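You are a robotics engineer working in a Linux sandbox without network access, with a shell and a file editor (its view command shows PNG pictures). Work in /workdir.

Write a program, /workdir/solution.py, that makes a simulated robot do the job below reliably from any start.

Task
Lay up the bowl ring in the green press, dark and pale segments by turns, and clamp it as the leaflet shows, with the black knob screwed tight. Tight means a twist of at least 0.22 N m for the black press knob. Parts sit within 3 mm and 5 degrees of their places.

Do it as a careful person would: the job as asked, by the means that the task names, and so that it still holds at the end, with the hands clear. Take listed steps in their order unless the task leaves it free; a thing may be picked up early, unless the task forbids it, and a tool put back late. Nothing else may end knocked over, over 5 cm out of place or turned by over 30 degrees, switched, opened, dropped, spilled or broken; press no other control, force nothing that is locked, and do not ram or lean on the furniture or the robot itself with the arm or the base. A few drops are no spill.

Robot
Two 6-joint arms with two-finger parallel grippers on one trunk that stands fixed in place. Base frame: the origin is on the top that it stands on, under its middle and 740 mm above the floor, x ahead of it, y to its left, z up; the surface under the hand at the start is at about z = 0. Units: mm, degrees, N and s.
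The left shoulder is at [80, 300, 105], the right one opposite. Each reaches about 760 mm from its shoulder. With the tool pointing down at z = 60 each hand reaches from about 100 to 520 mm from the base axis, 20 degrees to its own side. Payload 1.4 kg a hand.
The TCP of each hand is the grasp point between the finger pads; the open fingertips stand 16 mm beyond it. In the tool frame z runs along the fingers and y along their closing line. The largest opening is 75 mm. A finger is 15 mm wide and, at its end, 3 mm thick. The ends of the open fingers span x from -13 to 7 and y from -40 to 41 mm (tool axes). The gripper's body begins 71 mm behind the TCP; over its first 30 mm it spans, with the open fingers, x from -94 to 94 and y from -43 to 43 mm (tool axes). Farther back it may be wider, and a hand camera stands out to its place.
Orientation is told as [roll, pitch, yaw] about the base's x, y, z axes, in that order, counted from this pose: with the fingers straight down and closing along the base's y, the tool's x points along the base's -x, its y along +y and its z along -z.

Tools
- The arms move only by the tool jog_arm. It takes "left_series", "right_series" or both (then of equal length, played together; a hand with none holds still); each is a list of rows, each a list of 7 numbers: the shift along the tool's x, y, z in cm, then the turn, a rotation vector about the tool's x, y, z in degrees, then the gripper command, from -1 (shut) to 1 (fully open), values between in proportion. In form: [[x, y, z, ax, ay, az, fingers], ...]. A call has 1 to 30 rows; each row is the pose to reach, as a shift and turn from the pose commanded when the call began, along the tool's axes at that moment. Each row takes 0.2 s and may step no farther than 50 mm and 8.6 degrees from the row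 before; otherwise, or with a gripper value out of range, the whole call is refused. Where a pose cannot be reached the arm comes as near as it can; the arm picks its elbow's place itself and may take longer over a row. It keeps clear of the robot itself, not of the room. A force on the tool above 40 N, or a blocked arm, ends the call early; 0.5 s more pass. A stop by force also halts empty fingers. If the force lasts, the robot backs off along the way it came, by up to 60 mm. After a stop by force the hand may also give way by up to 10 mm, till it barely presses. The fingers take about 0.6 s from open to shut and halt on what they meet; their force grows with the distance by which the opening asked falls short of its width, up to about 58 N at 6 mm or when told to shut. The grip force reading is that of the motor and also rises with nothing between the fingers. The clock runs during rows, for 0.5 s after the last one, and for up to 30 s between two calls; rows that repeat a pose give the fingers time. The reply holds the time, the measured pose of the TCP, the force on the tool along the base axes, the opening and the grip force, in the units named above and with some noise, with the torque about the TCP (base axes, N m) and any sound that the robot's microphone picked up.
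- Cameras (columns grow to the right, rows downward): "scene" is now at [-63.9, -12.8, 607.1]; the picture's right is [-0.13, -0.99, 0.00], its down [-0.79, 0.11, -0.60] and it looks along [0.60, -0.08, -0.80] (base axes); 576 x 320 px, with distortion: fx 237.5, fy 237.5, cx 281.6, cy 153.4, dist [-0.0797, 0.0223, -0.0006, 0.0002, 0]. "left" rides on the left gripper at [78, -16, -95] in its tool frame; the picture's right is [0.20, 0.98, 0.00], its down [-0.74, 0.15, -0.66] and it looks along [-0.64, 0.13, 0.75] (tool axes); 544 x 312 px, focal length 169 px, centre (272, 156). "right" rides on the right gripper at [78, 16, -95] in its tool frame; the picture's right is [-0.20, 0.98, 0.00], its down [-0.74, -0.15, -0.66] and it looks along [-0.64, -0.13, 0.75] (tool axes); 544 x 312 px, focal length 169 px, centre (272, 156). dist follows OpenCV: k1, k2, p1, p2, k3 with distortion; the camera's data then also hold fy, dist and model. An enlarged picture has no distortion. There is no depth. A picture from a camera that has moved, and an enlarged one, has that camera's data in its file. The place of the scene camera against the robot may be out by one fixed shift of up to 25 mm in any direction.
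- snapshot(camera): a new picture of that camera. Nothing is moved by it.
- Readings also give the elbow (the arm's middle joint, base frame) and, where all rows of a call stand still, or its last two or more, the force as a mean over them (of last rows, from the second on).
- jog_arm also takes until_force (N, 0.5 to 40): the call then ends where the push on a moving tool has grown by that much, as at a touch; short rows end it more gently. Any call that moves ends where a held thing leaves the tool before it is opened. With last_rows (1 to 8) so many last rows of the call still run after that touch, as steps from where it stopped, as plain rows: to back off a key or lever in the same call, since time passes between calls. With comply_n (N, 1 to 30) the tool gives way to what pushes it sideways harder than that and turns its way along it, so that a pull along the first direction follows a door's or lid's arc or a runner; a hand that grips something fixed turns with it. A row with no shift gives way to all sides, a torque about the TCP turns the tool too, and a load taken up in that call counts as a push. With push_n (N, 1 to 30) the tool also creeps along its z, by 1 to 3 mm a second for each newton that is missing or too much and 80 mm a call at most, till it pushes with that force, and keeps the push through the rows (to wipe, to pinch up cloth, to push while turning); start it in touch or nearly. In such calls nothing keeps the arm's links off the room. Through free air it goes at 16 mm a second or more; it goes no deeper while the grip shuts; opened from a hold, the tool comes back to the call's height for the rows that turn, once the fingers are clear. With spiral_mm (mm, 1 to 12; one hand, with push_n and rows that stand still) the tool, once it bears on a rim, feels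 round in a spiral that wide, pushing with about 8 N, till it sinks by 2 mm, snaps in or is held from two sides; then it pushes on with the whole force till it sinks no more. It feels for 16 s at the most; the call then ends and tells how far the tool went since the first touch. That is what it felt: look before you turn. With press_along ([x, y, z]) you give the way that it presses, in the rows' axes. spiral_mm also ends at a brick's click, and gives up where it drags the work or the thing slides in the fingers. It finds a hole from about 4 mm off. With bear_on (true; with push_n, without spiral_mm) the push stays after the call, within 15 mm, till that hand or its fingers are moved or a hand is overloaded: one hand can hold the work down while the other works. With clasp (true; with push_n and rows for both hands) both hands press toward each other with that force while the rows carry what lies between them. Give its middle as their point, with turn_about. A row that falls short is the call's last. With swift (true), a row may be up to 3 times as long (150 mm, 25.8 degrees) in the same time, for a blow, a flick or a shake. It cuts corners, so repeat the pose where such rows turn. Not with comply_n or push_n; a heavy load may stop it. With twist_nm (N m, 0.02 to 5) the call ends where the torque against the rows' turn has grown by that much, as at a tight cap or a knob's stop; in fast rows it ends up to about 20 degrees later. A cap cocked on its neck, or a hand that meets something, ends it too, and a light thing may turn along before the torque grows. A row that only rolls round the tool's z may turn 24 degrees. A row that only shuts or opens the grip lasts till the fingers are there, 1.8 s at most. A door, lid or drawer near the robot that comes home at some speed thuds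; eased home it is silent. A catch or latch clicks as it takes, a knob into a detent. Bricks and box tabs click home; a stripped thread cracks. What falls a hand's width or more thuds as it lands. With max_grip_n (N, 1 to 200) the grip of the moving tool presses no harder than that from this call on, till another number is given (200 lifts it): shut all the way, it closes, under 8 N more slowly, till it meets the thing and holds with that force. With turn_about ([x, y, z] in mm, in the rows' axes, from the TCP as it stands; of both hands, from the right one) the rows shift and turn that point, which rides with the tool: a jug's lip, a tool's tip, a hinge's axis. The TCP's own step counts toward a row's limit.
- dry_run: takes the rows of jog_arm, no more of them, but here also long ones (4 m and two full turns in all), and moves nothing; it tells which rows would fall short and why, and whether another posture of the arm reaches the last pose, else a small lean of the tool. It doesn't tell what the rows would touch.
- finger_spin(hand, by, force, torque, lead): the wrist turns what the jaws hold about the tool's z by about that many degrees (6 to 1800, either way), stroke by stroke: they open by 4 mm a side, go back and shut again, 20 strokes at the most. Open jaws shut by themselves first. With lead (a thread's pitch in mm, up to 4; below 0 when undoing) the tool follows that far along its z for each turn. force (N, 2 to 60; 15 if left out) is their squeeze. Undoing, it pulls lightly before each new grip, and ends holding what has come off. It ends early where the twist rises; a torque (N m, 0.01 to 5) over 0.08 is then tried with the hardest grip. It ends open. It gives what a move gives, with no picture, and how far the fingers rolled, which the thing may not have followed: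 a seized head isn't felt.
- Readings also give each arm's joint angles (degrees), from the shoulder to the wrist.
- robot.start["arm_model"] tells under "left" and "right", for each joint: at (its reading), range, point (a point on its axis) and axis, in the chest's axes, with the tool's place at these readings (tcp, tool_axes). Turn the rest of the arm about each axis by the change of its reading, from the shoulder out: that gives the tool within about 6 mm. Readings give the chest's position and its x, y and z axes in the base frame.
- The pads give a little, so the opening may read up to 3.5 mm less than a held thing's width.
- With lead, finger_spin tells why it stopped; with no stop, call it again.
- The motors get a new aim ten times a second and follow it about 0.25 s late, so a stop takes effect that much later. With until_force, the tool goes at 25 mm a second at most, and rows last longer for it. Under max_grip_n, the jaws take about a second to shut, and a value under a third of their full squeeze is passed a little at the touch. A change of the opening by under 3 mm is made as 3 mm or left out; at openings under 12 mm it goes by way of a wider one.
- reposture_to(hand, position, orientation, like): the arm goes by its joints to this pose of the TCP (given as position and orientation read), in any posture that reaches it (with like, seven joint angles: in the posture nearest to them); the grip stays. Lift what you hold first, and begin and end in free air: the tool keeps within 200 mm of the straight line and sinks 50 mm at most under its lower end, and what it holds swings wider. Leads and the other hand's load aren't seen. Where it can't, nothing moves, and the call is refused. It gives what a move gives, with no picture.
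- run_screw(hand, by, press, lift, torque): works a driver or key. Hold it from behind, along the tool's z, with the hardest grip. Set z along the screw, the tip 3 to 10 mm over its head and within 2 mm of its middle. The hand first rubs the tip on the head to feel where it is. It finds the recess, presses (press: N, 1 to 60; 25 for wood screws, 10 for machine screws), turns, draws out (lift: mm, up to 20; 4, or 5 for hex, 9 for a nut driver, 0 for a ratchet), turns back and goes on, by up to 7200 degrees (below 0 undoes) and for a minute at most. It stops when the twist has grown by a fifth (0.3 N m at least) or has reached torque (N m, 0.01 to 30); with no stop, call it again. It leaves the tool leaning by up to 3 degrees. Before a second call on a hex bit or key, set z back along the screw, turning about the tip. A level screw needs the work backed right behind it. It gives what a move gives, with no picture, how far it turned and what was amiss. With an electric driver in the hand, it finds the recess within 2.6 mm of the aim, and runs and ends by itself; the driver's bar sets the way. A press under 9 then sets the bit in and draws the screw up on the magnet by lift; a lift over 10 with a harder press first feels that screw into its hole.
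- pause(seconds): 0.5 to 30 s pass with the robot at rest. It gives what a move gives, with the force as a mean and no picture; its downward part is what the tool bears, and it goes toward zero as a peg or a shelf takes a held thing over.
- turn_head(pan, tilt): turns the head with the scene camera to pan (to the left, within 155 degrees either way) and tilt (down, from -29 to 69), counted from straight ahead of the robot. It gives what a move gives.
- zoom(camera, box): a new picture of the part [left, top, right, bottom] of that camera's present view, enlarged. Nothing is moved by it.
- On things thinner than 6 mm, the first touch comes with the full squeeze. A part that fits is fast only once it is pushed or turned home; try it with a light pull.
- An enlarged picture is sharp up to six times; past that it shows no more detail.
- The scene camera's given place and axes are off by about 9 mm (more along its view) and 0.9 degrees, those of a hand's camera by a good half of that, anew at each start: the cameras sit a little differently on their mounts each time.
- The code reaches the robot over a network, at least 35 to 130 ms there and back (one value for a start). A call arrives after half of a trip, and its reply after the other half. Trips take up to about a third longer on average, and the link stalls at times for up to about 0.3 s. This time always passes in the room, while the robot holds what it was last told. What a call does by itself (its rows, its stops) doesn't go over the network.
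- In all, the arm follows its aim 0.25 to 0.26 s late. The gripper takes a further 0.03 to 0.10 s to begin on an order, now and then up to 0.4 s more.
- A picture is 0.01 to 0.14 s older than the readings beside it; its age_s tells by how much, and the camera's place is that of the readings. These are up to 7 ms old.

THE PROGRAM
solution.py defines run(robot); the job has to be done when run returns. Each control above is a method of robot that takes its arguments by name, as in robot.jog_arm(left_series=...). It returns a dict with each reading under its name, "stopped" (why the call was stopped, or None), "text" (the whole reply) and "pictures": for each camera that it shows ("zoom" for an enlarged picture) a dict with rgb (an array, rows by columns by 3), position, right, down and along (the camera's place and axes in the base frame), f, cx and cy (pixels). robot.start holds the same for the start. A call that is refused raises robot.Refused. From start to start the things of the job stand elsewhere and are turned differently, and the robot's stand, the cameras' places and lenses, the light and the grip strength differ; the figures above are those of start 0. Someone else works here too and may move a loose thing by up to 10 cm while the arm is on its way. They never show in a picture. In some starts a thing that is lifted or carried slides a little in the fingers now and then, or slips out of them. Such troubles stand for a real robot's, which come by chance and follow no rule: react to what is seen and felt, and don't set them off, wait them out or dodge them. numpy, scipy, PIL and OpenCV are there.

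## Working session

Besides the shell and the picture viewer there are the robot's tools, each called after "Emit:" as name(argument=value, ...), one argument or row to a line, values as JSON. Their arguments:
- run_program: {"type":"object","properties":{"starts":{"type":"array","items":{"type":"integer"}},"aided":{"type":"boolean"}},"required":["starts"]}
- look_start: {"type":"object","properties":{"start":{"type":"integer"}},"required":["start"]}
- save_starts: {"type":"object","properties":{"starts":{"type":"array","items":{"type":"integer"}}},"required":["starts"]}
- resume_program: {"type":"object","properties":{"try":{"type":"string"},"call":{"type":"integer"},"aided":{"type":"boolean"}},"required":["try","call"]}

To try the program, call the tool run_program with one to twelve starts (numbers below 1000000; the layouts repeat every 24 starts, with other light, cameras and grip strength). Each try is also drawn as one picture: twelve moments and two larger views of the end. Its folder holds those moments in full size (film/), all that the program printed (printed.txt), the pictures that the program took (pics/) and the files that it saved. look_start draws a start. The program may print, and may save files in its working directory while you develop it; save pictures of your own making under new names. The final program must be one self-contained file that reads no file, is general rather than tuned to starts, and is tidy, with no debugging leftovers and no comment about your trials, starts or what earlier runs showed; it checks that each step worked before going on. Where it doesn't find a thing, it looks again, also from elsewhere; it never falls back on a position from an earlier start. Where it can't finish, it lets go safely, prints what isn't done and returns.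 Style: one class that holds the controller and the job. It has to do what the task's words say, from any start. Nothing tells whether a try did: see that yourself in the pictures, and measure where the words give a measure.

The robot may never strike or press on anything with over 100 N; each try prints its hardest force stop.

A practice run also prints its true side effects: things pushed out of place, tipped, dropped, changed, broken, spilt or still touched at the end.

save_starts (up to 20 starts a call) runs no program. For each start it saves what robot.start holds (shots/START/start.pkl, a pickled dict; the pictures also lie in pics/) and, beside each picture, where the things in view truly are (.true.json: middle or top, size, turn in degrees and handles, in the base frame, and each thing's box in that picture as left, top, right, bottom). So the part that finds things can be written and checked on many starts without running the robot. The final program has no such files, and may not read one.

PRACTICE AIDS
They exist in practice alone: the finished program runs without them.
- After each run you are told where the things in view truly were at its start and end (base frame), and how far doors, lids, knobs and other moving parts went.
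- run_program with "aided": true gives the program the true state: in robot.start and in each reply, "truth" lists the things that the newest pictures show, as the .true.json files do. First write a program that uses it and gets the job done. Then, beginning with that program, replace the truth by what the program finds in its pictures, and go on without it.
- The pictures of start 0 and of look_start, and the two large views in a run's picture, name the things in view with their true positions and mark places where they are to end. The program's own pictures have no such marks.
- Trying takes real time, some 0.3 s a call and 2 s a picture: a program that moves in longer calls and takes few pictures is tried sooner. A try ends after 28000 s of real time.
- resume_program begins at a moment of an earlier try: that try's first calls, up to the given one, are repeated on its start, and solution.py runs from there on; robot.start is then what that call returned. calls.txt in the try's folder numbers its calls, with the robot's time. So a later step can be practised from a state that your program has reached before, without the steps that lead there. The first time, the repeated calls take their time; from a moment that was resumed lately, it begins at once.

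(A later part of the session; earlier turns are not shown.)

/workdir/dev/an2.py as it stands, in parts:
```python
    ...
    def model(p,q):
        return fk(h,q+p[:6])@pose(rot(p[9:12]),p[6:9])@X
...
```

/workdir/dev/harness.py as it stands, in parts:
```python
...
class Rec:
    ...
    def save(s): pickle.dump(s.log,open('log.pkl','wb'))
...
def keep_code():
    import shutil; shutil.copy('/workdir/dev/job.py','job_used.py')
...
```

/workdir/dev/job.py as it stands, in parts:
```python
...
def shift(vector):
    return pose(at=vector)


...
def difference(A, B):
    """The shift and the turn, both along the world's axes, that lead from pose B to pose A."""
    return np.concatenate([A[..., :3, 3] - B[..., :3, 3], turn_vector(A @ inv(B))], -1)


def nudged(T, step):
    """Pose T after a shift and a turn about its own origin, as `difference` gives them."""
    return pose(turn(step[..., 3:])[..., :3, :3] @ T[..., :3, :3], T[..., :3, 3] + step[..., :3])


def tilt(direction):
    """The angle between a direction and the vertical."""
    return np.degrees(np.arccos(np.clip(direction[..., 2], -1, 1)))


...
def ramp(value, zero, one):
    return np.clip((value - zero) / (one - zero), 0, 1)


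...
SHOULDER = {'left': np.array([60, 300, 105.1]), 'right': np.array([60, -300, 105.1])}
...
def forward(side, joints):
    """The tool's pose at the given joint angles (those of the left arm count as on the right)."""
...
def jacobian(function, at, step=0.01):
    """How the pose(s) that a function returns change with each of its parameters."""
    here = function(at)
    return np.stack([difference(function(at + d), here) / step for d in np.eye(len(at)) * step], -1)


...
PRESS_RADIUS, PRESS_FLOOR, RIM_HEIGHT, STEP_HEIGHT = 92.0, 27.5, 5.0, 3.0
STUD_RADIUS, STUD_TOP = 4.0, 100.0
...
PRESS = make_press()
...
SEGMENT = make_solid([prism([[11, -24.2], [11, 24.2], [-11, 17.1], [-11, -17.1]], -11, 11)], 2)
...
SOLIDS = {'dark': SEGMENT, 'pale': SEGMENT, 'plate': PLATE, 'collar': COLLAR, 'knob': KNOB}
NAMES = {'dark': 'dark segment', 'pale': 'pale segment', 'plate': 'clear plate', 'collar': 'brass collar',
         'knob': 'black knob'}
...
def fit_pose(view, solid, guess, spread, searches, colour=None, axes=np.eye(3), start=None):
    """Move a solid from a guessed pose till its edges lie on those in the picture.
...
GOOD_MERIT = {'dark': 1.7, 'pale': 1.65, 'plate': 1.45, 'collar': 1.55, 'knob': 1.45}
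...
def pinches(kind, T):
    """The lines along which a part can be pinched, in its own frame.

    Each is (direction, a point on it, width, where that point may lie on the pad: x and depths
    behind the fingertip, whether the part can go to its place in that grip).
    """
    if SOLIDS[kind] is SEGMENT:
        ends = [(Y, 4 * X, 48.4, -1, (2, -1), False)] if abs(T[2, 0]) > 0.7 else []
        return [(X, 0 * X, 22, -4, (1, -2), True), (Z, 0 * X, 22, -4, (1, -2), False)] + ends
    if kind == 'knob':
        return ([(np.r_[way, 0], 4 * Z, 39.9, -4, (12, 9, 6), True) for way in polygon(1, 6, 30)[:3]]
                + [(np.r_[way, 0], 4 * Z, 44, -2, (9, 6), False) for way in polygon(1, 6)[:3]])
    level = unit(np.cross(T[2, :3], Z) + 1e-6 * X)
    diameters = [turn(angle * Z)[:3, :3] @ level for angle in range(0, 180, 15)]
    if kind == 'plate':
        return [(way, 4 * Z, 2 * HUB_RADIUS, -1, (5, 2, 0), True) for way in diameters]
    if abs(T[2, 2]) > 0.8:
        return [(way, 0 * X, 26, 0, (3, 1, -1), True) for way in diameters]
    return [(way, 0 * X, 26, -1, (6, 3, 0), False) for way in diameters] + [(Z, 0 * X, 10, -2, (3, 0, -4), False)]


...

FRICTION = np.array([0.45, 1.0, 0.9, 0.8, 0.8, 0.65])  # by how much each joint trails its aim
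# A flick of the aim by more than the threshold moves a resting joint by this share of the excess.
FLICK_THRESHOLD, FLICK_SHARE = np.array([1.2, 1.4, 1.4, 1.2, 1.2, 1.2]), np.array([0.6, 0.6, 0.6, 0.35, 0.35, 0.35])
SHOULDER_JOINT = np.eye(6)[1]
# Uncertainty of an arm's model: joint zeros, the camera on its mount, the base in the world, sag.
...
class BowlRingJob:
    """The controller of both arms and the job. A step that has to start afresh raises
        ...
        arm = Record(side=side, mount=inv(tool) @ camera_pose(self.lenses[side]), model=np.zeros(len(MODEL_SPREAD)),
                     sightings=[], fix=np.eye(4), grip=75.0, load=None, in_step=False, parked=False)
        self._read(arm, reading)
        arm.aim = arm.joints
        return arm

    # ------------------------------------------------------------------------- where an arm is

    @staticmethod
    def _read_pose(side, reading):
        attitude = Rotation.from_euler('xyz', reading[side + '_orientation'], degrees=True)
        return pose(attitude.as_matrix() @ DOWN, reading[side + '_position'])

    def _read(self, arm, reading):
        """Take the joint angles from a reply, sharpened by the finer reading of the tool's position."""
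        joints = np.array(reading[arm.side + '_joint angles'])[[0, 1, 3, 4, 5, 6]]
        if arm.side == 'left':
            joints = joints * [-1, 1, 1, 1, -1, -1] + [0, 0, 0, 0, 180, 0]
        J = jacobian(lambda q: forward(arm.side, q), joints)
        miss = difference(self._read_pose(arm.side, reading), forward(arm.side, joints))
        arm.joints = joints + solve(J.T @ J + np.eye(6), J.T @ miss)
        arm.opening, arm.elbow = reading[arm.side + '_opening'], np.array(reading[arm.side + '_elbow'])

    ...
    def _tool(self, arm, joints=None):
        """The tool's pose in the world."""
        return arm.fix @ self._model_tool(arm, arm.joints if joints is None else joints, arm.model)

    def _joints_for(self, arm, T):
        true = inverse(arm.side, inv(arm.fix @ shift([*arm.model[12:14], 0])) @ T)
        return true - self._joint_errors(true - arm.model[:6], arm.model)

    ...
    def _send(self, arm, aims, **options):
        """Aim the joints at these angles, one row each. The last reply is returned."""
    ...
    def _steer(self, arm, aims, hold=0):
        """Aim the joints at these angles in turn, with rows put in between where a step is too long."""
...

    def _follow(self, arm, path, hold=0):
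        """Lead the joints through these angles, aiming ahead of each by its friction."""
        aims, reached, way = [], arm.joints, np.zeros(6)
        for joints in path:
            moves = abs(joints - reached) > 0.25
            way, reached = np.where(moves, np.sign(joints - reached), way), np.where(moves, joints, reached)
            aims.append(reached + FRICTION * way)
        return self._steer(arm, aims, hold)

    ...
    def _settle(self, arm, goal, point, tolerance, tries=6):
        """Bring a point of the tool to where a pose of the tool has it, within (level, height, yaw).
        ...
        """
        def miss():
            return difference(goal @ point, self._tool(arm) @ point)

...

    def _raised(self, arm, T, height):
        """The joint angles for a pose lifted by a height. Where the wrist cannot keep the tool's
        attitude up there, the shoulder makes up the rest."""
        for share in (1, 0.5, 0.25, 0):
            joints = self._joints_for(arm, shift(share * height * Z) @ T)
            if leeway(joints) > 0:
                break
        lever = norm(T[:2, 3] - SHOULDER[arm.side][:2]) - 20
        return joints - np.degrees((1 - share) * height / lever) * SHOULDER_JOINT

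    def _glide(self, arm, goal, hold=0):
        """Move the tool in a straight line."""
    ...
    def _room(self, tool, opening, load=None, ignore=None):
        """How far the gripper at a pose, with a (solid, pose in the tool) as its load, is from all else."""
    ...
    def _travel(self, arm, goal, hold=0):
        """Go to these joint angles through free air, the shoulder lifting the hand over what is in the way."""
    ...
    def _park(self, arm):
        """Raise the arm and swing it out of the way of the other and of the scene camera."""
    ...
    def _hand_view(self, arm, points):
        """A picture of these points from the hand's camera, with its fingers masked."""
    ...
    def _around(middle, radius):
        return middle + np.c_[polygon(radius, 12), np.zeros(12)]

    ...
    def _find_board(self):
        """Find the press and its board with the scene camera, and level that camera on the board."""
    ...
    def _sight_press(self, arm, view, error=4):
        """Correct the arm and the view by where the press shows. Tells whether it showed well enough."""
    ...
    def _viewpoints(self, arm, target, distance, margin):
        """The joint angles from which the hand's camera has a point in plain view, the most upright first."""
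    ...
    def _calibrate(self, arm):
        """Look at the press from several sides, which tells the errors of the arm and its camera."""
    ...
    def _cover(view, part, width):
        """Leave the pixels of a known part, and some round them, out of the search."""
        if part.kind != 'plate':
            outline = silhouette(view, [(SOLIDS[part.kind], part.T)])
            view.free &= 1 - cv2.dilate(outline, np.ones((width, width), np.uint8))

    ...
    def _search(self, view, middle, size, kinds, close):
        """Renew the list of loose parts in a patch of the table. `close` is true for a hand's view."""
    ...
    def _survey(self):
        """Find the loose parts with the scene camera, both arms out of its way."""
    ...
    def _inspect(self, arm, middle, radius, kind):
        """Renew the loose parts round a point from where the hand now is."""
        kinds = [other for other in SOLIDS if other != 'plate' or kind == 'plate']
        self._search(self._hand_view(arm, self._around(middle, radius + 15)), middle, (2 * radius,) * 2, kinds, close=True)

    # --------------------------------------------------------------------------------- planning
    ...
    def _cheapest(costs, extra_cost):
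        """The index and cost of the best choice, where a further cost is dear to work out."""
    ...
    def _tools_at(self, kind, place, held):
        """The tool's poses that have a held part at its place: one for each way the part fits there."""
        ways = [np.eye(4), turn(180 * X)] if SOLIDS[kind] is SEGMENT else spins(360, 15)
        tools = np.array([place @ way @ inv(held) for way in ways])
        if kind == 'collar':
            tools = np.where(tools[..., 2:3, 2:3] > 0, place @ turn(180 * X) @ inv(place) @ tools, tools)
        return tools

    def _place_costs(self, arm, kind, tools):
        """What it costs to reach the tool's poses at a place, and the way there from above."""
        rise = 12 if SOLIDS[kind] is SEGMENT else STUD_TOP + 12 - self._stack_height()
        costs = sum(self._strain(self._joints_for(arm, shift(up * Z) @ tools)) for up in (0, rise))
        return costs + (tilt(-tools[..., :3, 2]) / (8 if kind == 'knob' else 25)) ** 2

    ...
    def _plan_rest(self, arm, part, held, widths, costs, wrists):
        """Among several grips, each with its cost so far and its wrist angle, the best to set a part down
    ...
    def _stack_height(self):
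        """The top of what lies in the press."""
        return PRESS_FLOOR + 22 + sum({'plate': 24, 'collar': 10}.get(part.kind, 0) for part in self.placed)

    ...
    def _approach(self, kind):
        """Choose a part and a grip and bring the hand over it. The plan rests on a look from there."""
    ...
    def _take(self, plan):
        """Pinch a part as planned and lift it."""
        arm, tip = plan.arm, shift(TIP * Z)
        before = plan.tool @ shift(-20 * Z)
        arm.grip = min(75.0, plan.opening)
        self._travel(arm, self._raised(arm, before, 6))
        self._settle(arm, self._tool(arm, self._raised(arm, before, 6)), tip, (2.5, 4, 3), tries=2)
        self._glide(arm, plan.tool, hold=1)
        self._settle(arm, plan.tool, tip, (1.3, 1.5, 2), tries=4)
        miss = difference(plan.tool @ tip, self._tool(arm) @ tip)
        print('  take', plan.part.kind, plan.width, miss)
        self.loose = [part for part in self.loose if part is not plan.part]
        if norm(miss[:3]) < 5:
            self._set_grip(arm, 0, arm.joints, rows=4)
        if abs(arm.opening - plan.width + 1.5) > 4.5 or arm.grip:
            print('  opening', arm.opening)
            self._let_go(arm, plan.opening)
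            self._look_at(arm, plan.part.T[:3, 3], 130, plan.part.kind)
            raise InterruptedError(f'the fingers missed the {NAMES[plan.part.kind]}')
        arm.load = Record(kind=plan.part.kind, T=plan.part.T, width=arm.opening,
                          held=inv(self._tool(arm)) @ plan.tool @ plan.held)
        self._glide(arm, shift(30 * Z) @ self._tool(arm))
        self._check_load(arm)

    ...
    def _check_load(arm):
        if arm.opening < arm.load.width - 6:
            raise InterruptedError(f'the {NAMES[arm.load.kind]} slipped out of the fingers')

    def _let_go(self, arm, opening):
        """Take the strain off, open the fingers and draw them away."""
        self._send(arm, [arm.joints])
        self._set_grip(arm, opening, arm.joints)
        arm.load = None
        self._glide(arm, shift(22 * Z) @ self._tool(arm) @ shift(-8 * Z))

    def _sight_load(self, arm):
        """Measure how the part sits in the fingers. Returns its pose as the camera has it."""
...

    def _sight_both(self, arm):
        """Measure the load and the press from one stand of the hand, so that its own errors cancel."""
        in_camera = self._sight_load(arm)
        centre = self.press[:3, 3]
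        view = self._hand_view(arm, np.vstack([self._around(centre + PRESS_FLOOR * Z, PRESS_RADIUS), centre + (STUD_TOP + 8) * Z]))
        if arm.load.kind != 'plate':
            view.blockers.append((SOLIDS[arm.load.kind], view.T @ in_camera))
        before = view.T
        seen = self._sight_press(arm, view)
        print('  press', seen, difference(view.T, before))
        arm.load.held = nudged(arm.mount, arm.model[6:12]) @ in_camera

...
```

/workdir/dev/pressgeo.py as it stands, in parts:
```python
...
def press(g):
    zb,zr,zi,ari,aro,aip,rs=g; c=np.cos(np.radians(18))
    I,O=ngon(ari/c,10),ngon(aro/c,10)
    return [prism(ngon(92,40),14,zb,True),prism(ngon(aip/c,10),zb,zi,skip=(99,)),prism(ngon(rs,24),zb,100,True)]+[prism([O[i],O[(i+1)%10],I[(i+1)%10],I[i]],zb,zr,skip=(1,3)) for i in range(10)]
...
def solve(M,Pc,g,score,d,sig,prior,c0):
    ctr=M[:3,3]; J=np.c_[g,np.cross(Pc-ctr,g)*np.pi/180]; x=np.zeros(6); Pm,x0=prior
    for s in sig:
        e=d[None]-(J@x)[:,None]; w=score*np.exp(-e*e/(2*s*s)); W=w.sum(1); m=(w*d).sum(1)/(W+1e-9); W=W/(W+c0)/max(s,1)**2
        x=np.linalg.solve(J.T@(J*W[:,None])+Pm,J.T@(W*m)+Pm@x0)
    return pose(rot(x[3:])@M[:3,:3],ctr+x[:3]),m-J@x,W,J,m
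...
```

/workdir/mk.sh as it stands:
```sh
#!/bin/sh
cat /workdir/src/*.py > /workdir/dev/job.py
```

```bash
cd /workdir && python - <<'E'
p='src/50_class.py'; s=open(p).read()
a=s.index("FRICTION = "); b=s.index("SHOULDER_JOINT =")
s=s[:a]+'''FRICTION = np.array([0.4, 1.0, 0.95, 0.8, 0.85, 0.65])  # by how much each joint trails its aim, at 300 mm reach
SAG = np.array([0, 0.2, 0.12, 0, 0, 0])
# A flick of the aim by more than so many times the friction moves a resting joint by a share of the excess.
FLICK_THRESHOLD, FLICK_SHARE = np.array([3, 1.85, 1.8, 1.5, 1.45, 1.8]), np.array([0.6, 0.6, 0.55, 0.35, 0.35, 0.35])
'''+s[b:]
s=s.replace('''    def _follow(self, arm, path, hold=0):''','''    @staticmethod
    def _friction(arm, joints):
        """The shoulder's friction grows with the load on it."""
        reach = norm(forward(arm.side, joints)[:2, 3] - SHOULDER[arm.side][:2])
        return FRICTION + SHOULDER_JOINT * (reach / 300 - 1)

    def _follow(self, arm, path, hold=0):''')
s=s.replace("aims.append(reached + FRICTION * way)","aims.append(reached + self._friction(arm, reached) * way - SAG)")
a=s.index("        def miss():\n            return difference(goal @ point"); b=s.index("    def _raised")
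s=s[:a]+'''        weight, extra = 1 / np.array([tolerance[0], tolerance[0], tolerance[1], 1.5, 1.5, tolerance[2]]) ** 2, np.zeros(6)
        for _ in range(tries):
            before, error = arm.joints, difference(goal @ point, self._tool(arm) @ point)
            if (np.array([norm(error[:2]), abs(error[2]), abs(error[5])]) < tolerance).all() and norm(error[3:5]) < 1.8:
                return True
            J = jacobian(lambda q: self._tool(arm, q) @ point, before)
            step = solve(J.T * weight @ J + 0.05 * np.eye(6), J.T * weight @ error)
            if abs(step).max() > 1.6:
                self._follow(arm, [before + step], hold=1)
                continue
            if abs(step[[0, 2]]).max() < 0.7:  # the wrist moves more finely than the base and the elbow
                step = solve(J.T * weight @ J + np.diag([1e4, 4, 1e4, 0.3, 0.3, 0.3]), J.T * weight @ error)
            threshold = FLICK_THRESHOLD * self._friction(arm, before) + extra
            flick = np.where(abs(step) > 0.05, np.sign(step) * threshold + step / FLICK_SHARE - SAG, 0)
            size = difference(forward(arm.side, before + flick), forward(arm.side, before))
            self._send(arm, [before, before + flick / max(1, norm(size[:3]) / 45, norm(size[3:]) / 8.2), before])
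            extra += 0.35 * ((arm.joints - before) * step < 0.25 * step ** 2) * (abs(step) > 0.1)
        return False

'''+s[b:]
s=s.replace('''        kinds = [other for other in SOLIDS if other != 'plate' or kind == 'plate']
        self._search(self._hand_view(arm, self._around(middle, radius + 15)), middle, (2 * radius,) * 2, kinds, close=True)
''','''        view = self._hand_view(arm, self._around(middle, radius + 15))
        if arm.load:
            self._cover(view, Record(kind=arm.load.kind, T=self._tool(arm) @ arm.load.held), 25)
        kinds = [other for other in SOLIDS if other != 'plate' or kind == 'plate']
        self._search(view, middle, (2 * radius,) * 2, kinds, close=True)
''')
open(p,'w').write(s)
p='src/40_grips.py'; s=open(p).read()
s=s.replace("[(X, 0 * X, 22, -4, (1, -2), True), (Z, 0 * X, 22, -4, (1, -2), False)]","[(X, 0 * X, 22, -4, (0, -2.5), True), (Z, 0 * X, 22, -4, (1, -2), False)]")
open(p,'w').write(s)

p='src/70_job.py'; s=open(p).read()
s=s.replace("""        if norm(miss[:3]) < 5:
""","""        if norm(miss[:2]) < 4 and -4 < miss[2] < 7:
""")
a=s.index("    def _sight_both")
s=s[:a]+'''    def _press_view(self, arm):
        centre = self.press[:3, 3]
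        return self._hand_view(arm, np.vstack([self._around(centre + PRESS_FLOOR * Z, PRESS_RADIUS), centre + (STUD_TOP + 8) * Z]))

    def _sight_both(self, arm):
        """Measure the load and the press from one stand of the hand, so that its own errors cancel."""
        in_camera = self._sight_load(arm)
        view = self._press_view(arm)
        if arm.load.kind != 'plate':
            view.blockers.append((SOLIDS[arm.load.kind], view.T @ in_camera))
        before = view.T
        seen = self._sight_press(arm, view)
        print('  press', seen, difference(view.T, before))
        arm.load.held = nudged(arm.mount, arm.model[6:12]) @ in_camera

    def _set_down(self, arm):
        """Put the load on a free spot of the board, after a look at that spot."""
        load, looked_at = arm.load, None
        for _ in range(4):
            rest = self._plan_rest(arm, load, load.held[None], [load.width], np.zeros(1), arm.joints[5:])
            if not rest:
                raise RuntimeError(f'there is no room to set the {NAMES[load.kind]} down')
            _, tool, final, _ = rest
            if looked_at is not None and norm(final[:3, 3] - looked_at) < 25:
                break
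            self._travel(arm, self._raised(arm, tool, 55), hold=3)
            self._check_load(arm)
            looked_at = final[:3, 3]
            self._inspect(arm, looked_at, SOLIDS[load.kind].radius + 50, None)
        self._sight_load(arm)
        _, tool, final, _ = self._plan_rest(arm, load, load.held[None], [load.width], np.zeros(1), arm.joints[5:]) or rest
        self._travel(arm, self._raised(arm, tool, 18))
        self._glide(arm, shift(3 * Z) @ tool, hold=1)
        self._lean(arm, (tool[2, 3] - self._tool(arm)[2, 3] - 5) * Z)
        print('  down', difference(tool, self._tool(arm)), round(tilt(-tool[:3, 2])))
        self._check_load(arm)
        if self._tool(arm)[2, 3] > tool[2, 3] + 8:
            raise InterruptedError('something lies in the way')
        self._let_go(arm, load.width + 16)
        self.loose.append(Record(kind=load.kind, T=final, merit=GOOD_MERIT[load.kind], seen=False))
        self.transfers += 1

    def _lean(self, arm, step, hold=1):
        """Aim the load a short way off, by the shoulder and the wrist alone. What it meets holds it back softly."""
        J = jacobian(lambda q: self._tool(arm, q) @ arm.load.held, arm.joints)
        weight = np.array([1, 1, 1, 0.1, 0.1, 4])
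        change = solve(J.T * weight @ J + np.diag([1e4, 0.1, 1e4, 0.1, 0.1, 0.1]), J.T * weight @ np.r_[step, 0, 0, 0])
        lead = self._friction(arm, arm.joints) * np.sign(change) * ramp(abs(change), 0.1, 0.25)
        return self._steer(arm, [arm.joints + change + lead], hold)

    def _goal(self, arm, place):
        """The tool's pose that has the load at a place, as it now sits in the fingers."""
        kind, held = arm.load.kind, arm.load.held
        tools = self._tools_at(kind, place, held)
        joints = np.nan_to_num(self._joints_for(arm, tools))
        costs = self._place_costs(arm, kind, tools) + abs(joints[:, 5] - arm.joints[5]) / 100
        index, _ = self._cheapest(costs, lambda i: 0 if self._room(tools[i], arm.load.width + 6) > -1 else np.inf)
        if index is None:
            raise InterruptedError(f'the {NAMES[kind]} cannot go to its place in this grip')
        return tools[index]

    def _seat(self, arm, place):
        """Seat the segment in the hand in the press's trough.

        It comes down just inside its place, on the low inner step, and slides outward till it drops
        in against the higher rim. Between neighbours it first comes in from outside, like a wedge.
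        """
        outward, load = place[:3, 0], arm.load
        between = any(norm(part.T[:3, 3] - place[:3, 3]) < 50 for part in self.placed)
        inside = shift(-0.7 * outward + 8.5 * Z)
        entry = shift(18 * between * outward) @ inside
        self._travel(arm, self._raised(arm, entry @ self._goal(arm, place), 24), hold=4)
        self._sight_both(arm)
        goal = self._goal(arm, place)

        def miss(label=None):
            error = difference(self._tool(arm) @ load.held, goal @ load.held)
            if label:
                print('   ', label, error[:3] @ place[:3, :3], error[3:] @ place[:3, :3])
            return error[:3] @ place[:3, :3]

        if between:
            self._settle(arm, shift(20 * Z) @ entry @ goal, load.held, (2, 6, 2), tries=3)
            self._glide(arm, entry @ goal, hold=1)
            miss('glide')
            self._settle(arm, entry @ goal, load.held, (1.5, 1.5, 1.2))
            if miss('entry')[2] > 14:
                raise InterruptedError('the segment came down on a neighbour')
        self._glide(arm, inside @ goal, hold=1)
        miss('in')
        self._settle(arm, inside @ goal, load.held, (0.9 if between else 0.7, 2, 1), tries=4 if between else 6)
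        miss('inside')
        for push in (-0.7, 3.5, 7, 10, -6, 7):
            out, aside, up = miss()
            self._lean(arm, (push - out) * outward - aside * place[:3, 1] - (min(up, 10) + 3) * Z)
            if miss('after')[2] < 1.0 and push > 0:
                break
        self._check_load(arm)
        self._let_go(arm, 32)
        self.placed.append(Record(kind=load.kind, T=place, place=place))
        self.transfers = 0
        arm.grip = 75.0
        self._follow(arm, [self._raised(arm, self._tool(arm), 30)], hold=4)
        self._review(arm, [part for part in self.placed if norm(part.T[:3, 3] - place[:3, 3]) < 50])

    def _review(self, arm, segments):
        """Look whether these segments sit in the trough. Those that do not count as loose again."""
        view = self._press_view(arm)
        self._sight_press(arm, view)
        fingers, amiss = list(view.blockers), []
        for part in segments:
            view.blockers = fingers + [(PRESS, self.press)] + [(SEGMENT, other.T) for other in self.placed if other is not part]
            mm = view.f / norm(part.T[:3, 3] - view.T[:3, 3])
            fit = fit_pose(view, SEGMENT, part.place, [2, 2, 2, 6, 6, 4], [max(3, 3 * mm), max(3, 1.5 * mm), 2.5])
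            error = difference(fit.T, part.place)
            print('  review', part.kind, round(fit.support, 2), fit.count, error[:3] @ part.place[:3, :3], error[3:] @ part.place[:3, :3])
            if fit.count > 40 and (fit.support < 0.7 or norm(error[:2]) > 3.5 or error[2] > 2.6 or norm(error[3:5]) > 3):
                amiss.append(part)
                self.loose += [Record(kind=part.kind, T=fit.T, merit=2, seen=False)]
        self.placed = [part for part in self.placed if not any(part is other for other in amiss)]
        if amiss:
            raise InterruptedError('a segment does not sit right')

    def _thread(self, arm, place):
        """Put the plate, the collar or the knob in the hand on the stud."""
        load = arm.load
        rise, mouth = STUD_TOP - self._stack_height(), shift((self._stack_height() - place[2, 3]) * Z)
        self._travel(arm, self._raised(arm, shift((rise + 8) * Z) @ self._goal(arm, place), 12), hold=4)
        self._sight_both(arm)
        goal = self._goal(arm, place)
        point = inv(goal) @ place @ mouth

        def miss(label=None):
            error = difference(self._tool(arm) @ point, goal @ point)
            if label:
                print('   ', label, error - rise * np.eye(6)[2], arm.joints.round())
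            return error[2] - rise

        self._glide(arm, shift((rise + 5) * Z) @ goal, hold=1)
        miss('glide')
        self._settle(arm, shift((rise + 4) * Z) @ goal, point, (0.3, 2, 5), tries=8)
        self._lean(arm, -(miss('settled') + 7) * Z)
        self.mark('on' + load.kind)
        if miss('lean') > -2.5:
            print(self._send(arm, [arm.aim] * 2, push_n=8, spiral_mm=4, press_along=(-self._tool(arm)[2, :3]).tolist())['text'])
            arm.in_step = False
            miss('spiral')
        if load.kind == 'knob':
            raise RuntimeError('knob')
        if miss() > -2.5:
            raise InterruptedError('the hole did not find the stud')
        self._glide(arm, shift(-1 * Z) @ goal, hold=1)
        miss('lowered')
        self._lean(arm, -5 * Z)
        miss('leaned')
        self._let_go(arm, load.width + 16)
        self.placed.append(Record(kind=load.kind, T=place, place=place))
        self.transfers = 0
        self._glide(arm, shift(25 * Z) @ self._tool(arm))

    def _recover(self):
        for arm in self.arms:
            if arm.load and arm.opening > arm.load.width - 6:
                self._glide(arm, shift(30 * Z) @ self._tool(arm))
                self._set_down(arm)
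            elif arm.load:
                arm.load = None
                self._let_go(arm, 40)
                self._survey()

    def mark(self, label):
        pass

    def _assemble(self):
        """Bring the parts to their places in the leaflet's order."""
        for _ in range(45):
            kind = next(filter(self._missing, SOLIDS), None)
            if kind is None:
                return
            try:
                self.mark(kind)
                self._recover()
                if kind == 'plate':
                    self._travel(self.main, self._viewpoints(self.main, self.press[:3, 3] + PRESS_FLOOR * Z, 230, 25)[0], hold=4)
                    self._review(self.main, self.placed)
                plan = self._approach(kind)
                print(kind, plan.arm.side, plan.part.T[:3, 3].round(), 'direct' if plan.place is not None else 'transfer', round(plan.cost, 1), round(tilt(-plan.tool[:3, 2])), getattr(self.robot, 't', 0))
                self._take(plan)
                if plan.place is None:
                    self._set_down(plan.arm)
                elif SOLIDS[kind] is SEGMENT:
                    self._seat(plan.arm, plan.place)
                else:
                    self._thread(plan.arm, plan.place)
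            except InterruptedError as trouble:
                print(f'Starting this step afresh: {trouble}.')
        raise RuntimeError(f'the {NAMES[kind]} could not be brought to its place')

    def do(self):
        for arm in self.arms:
            self._park(arm)
        self._find_board()
        self.main = min(self.arms, key=lambda arm: norm(SHOULDER[arm.side][:2] - self.press[:2, 3]))
        self._survey()
        self._calibrate(self.main)
        self._assemble()


def run(robot):
    BowlRingJob(robot).do()
'''
open(p,'w').write(s)
E
./mk.sh
cat > dev/main_harness.py <<'E'
import sys; sys.path.insert(0,'/workdir/dev')
from harness import *
import job,os,json
def run(robot):
    R=Rec(robot); keep_code(); cfg=json.load(open('/workdir/dev/cfg.json')); sys.stdout=open('out.txt','w',buffering=1)
    try:
        if cfg.get('state'):
            j=job.BowlRingJob.__new__(job.BowlRingJob); j.__dict__.update(pickle.load(open(cfg['state'],'rb'))); j.robot=R
            base=int(cfg['state'].split('_')[-1][:-4]); json.dump(cfg,open('cfg.json','w'))
        else: j=job.BowlRingJob(R); base=0
        def mark(label):
            d={k:v for k,v in vars(j).items() if k not in('robot','mark')}; pickle.dump(d,open(f'state_{label}_{base+len(R.log)-1}.pkl','wb'))
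        j.mark=mark
        try:
            if cfg.get('code'): exec(open(cfg['code']).read(),dict(vars(job),j=j,R=R))
            elif cfg.get('state'): j._assemble()
            else: j.do()
        except RuntimeError as e: print('END',e)
        except BaseException: print(traceback.format_exc()); raise
    finally: R.save(); sys.stdout=sys.__stdout__
E
cp dev/main_harness.py solution.py; echo '{}' > dev/cfg.json
```

```text
(no output)
```

Emit:
run_program(
  starts=[4,12],
  aided=true,
)

```text
start 4: the program ran to its end; ended at 1174 s after 959 calls; force stops 0; side effects: none; picture: runs/013_start4/film.png
truly, at the start (base frame, mm): walnut segment middle [280.0, 80.0, 25.0], turned -90.0 degrees; maple segment middle [251.0, 18.0, 25.0], turned -2.0 degrees; walnut segment middle [280.0, -70.0, 25.0], turned -82.0 degrees; maple segment middle [395.0, 103.0, 25.0], turned -14.0 degrees; walnut segment middle [392.0, 5.0, 25.0], turned -149.0 degrees; maple segment middle [328.0, -46.0, 25.0], turned -104.0 degrees; walnut segment middle [509.0, 95.0, 25.0], turned 129.0 degrees; maple segment middle [275.0, -370.0, 25.0], turned -82.0 degrees; walnut segment middle [272.0, -471.0, 25.0], turned -63.0 degrees; maple segment middle [282.0, -542.0, 25.0], turned -129.0 degrees; clear press plate middle [460.0, -420.0, 33.0], turned -90.0 degrees; brass collar middle [551.0, -74.0, 19.0], turned -38.0 degrees; black press knob middle [392.0, -549.0, 25.0], turned -92.0 degrees; ring press middle [370.0, -220.0, 57.0], turned -90.0 degrees; bowl ring board middle [400.0, -220.0, 11.0], turned -90.0 degrees; truck chassis middle [410.0, 550.0, 149.0], turned 92.0 degrees
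truly, at the end (base frame, mm): walnut segment middle [391.0, -280.0, 39.0], turned -161.0 degrees; maple segment middle [422.0, -182.0, 39.0], turned -53.0 degrees; walnut segment middle [434.0, -219.0, 39.0], turned -89.0 degrees; maple segment middle [306.0, -219.0, 39.0], turned 90.0 degrees; walnut segment middle [337.0, -247.0, 42.0], turned 39.0 degrees; maple segment middle [423.0, -256.0, 39.0], turned -125.0 degrees; walnut segment middle [319.0, -182.0, 39.0], turned 54.0 degrees; maple segment middle [350.0, -159.0, 39.0], turned 18.0 degrees; walnut segment middle [390.0, -159.0, 39.0], turned -18.0 degrees; maple segment middle [352.0, -281.0, 39.0], turned 163.0 degrees; clear press plate middle [460.0, -420.0, 33.0], turned -90.0 degrees; brass collar middle [551.0, -74.0, 19.0], turned -38.0 degrees; black press knob middle [392.0, -549.0, 25.0], turned -92.0 degrees; ring press middle [370.0, -220.0, 57.0], turned -90.0 degrees; bowl ring board middle [400.0, -220.0, 11.0], turned -90.0 degrees; truck chassis middle [410.0, 550.0, 167.0], turned 91.0 degrees

start 12: the program crashed; ended at 145 s after 112 calls; force stops 0; side effects: none; picture: runs/013_start12/film.png
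truly, at the start (base frame, mm): walnut segment middle [151.0, 49.0, 11.0], turned -21.0 degrees; maple segment middle [162.0, -16.0, 11.0], turned 119.0 degrees; walnut segment middle [164.0, -108.0, 19.0], turned -151.0 degrees; maple segment middle [286.0, 105.0, 25.0], turned -138.0 degrees; walnut segment middle [296.0, 5.0, 25.0], turned -96.0 degrees; maple segment middle [296.0, -70.0, 25.0], turned -90.0 degrees; walnut segment middle [361.0, 113.0, 25.0], turned -77.0 degrees; maple segment middle [243.0, -354.0, 25.0], turned 7.0 degrees; maple segment middle [155.0, -484.0, 11.0], turned 14.0 degrees; clear press plate middle [410.0, -420.0, 33.0], turned -90.0 degrees; brass collar middle [471.0, -245.0, 19.0], turned 72.0 degrees; black press knob middle [276.0, -561.0, 25.0], turned 103.0 degrees; bowl ring board middle [350.0, -220.0, 11.0], turned -90.0 degrees; ring press middle [320.0, -220.0, 57.0], turned -90.0 degrees; truck chassis middle [360.0, 550.0, 149.0], turned 92.0 degrees; truck chassis middle [445.0, 550.0, 149.0], turned 90.0 degrees
truly, at the end (base frame, mm): walnut segment middle [151.0, 49.0, 11.0], turned -21.0 degrees; maple segment middle [162.0, -16.0, 11.0], turned 119.0 degrees; walnut segment middle [164.0, -108.0, 18.0], turned -151.0 degrees; maple segment middle [286.0, 105.0, 25.0], turned -138.0 degrees; walnut segment middle [339.0, -281.0, 39.0], turned -162.0 degrees; maple segment middle [296.0, -70.0, 25.0], turned -90.0 degrees; walnut segment middle [361.0, 113.0, 25.0], turned -77.0 degrees; maple segment middle [243.0, -354.0, 25.0], turned 7.0 degrees; walnut segment middle [268.0, -256.0, 39.0], turned 125.0 degrees; maple segment middle [155.0, -484.0, 11.0], turned 14.0 degrees; clear press plate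 middle [410.0, -420.0, 33.0], turned -90.0 degrees; brass collar middle [471.0, -245.0, 19.0], turned 72.0 degrees; black press knob middle [276.0, -561.0, 25.0], turned 103.0 degrees; ring press middle [320.0, -220.0, 57.0], turned -90.0 degrees; bowl ring board middle [350.0, -220.0, 11.0], turned -90.0 degrees; truck chassis middle [360.0, 550.0, 149.0], turned 92.0 degrees
  r = _umath_linalg.det(a, signature=signature)
Traceback (most recent call last):
  File "solution.py", line 17, in run
    else: j.do()
          ~~~~^^
  File "/workdir/dev/job.py", line 1527, in do
    self._assemble()
    ~~~~~~~~~~~~~~^^
  File "/workdir/dev/job.py", line 1507, in _assemble
    plan = self._approach(kind)
  File "/workdir/dev/job.py", line 1253, in _approach
    self._travel(arm, hover, hold=3)
    ~~~~~~~~~~~~^^^^^^^^^^^^^^^^^^^^
  File "/workdir/dev/job.py", line 788, in _travel
    steps = difference(ends[1:], ends[:-1])
  File "/workdir/dev/job.py", line 45, in difference
    return np.concatenate([A[..., :3, 3] - B[..., :3, 3], turn_vector(A @ inv(B))], -1)
                                                          ~~~~~~~~~~~^^^^^^^^^^^^
  File "/workdir/dev/job.py", line 36, in turn_vector
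    return Rotation.from_matrix(T[..., :3, :3]).as_rotvec(degrees=True)
           ~~~~~~~~~~~~~~~~~~~~^^^^^^^^^^^^^^^^
  File "scipy/spatial/transform/_rotation.pyx", line 1159, in scipy.spatial.transform._rotation.Rotation.from_matrix
numpy.linalg.LinAlgError: SVD did not converge
```

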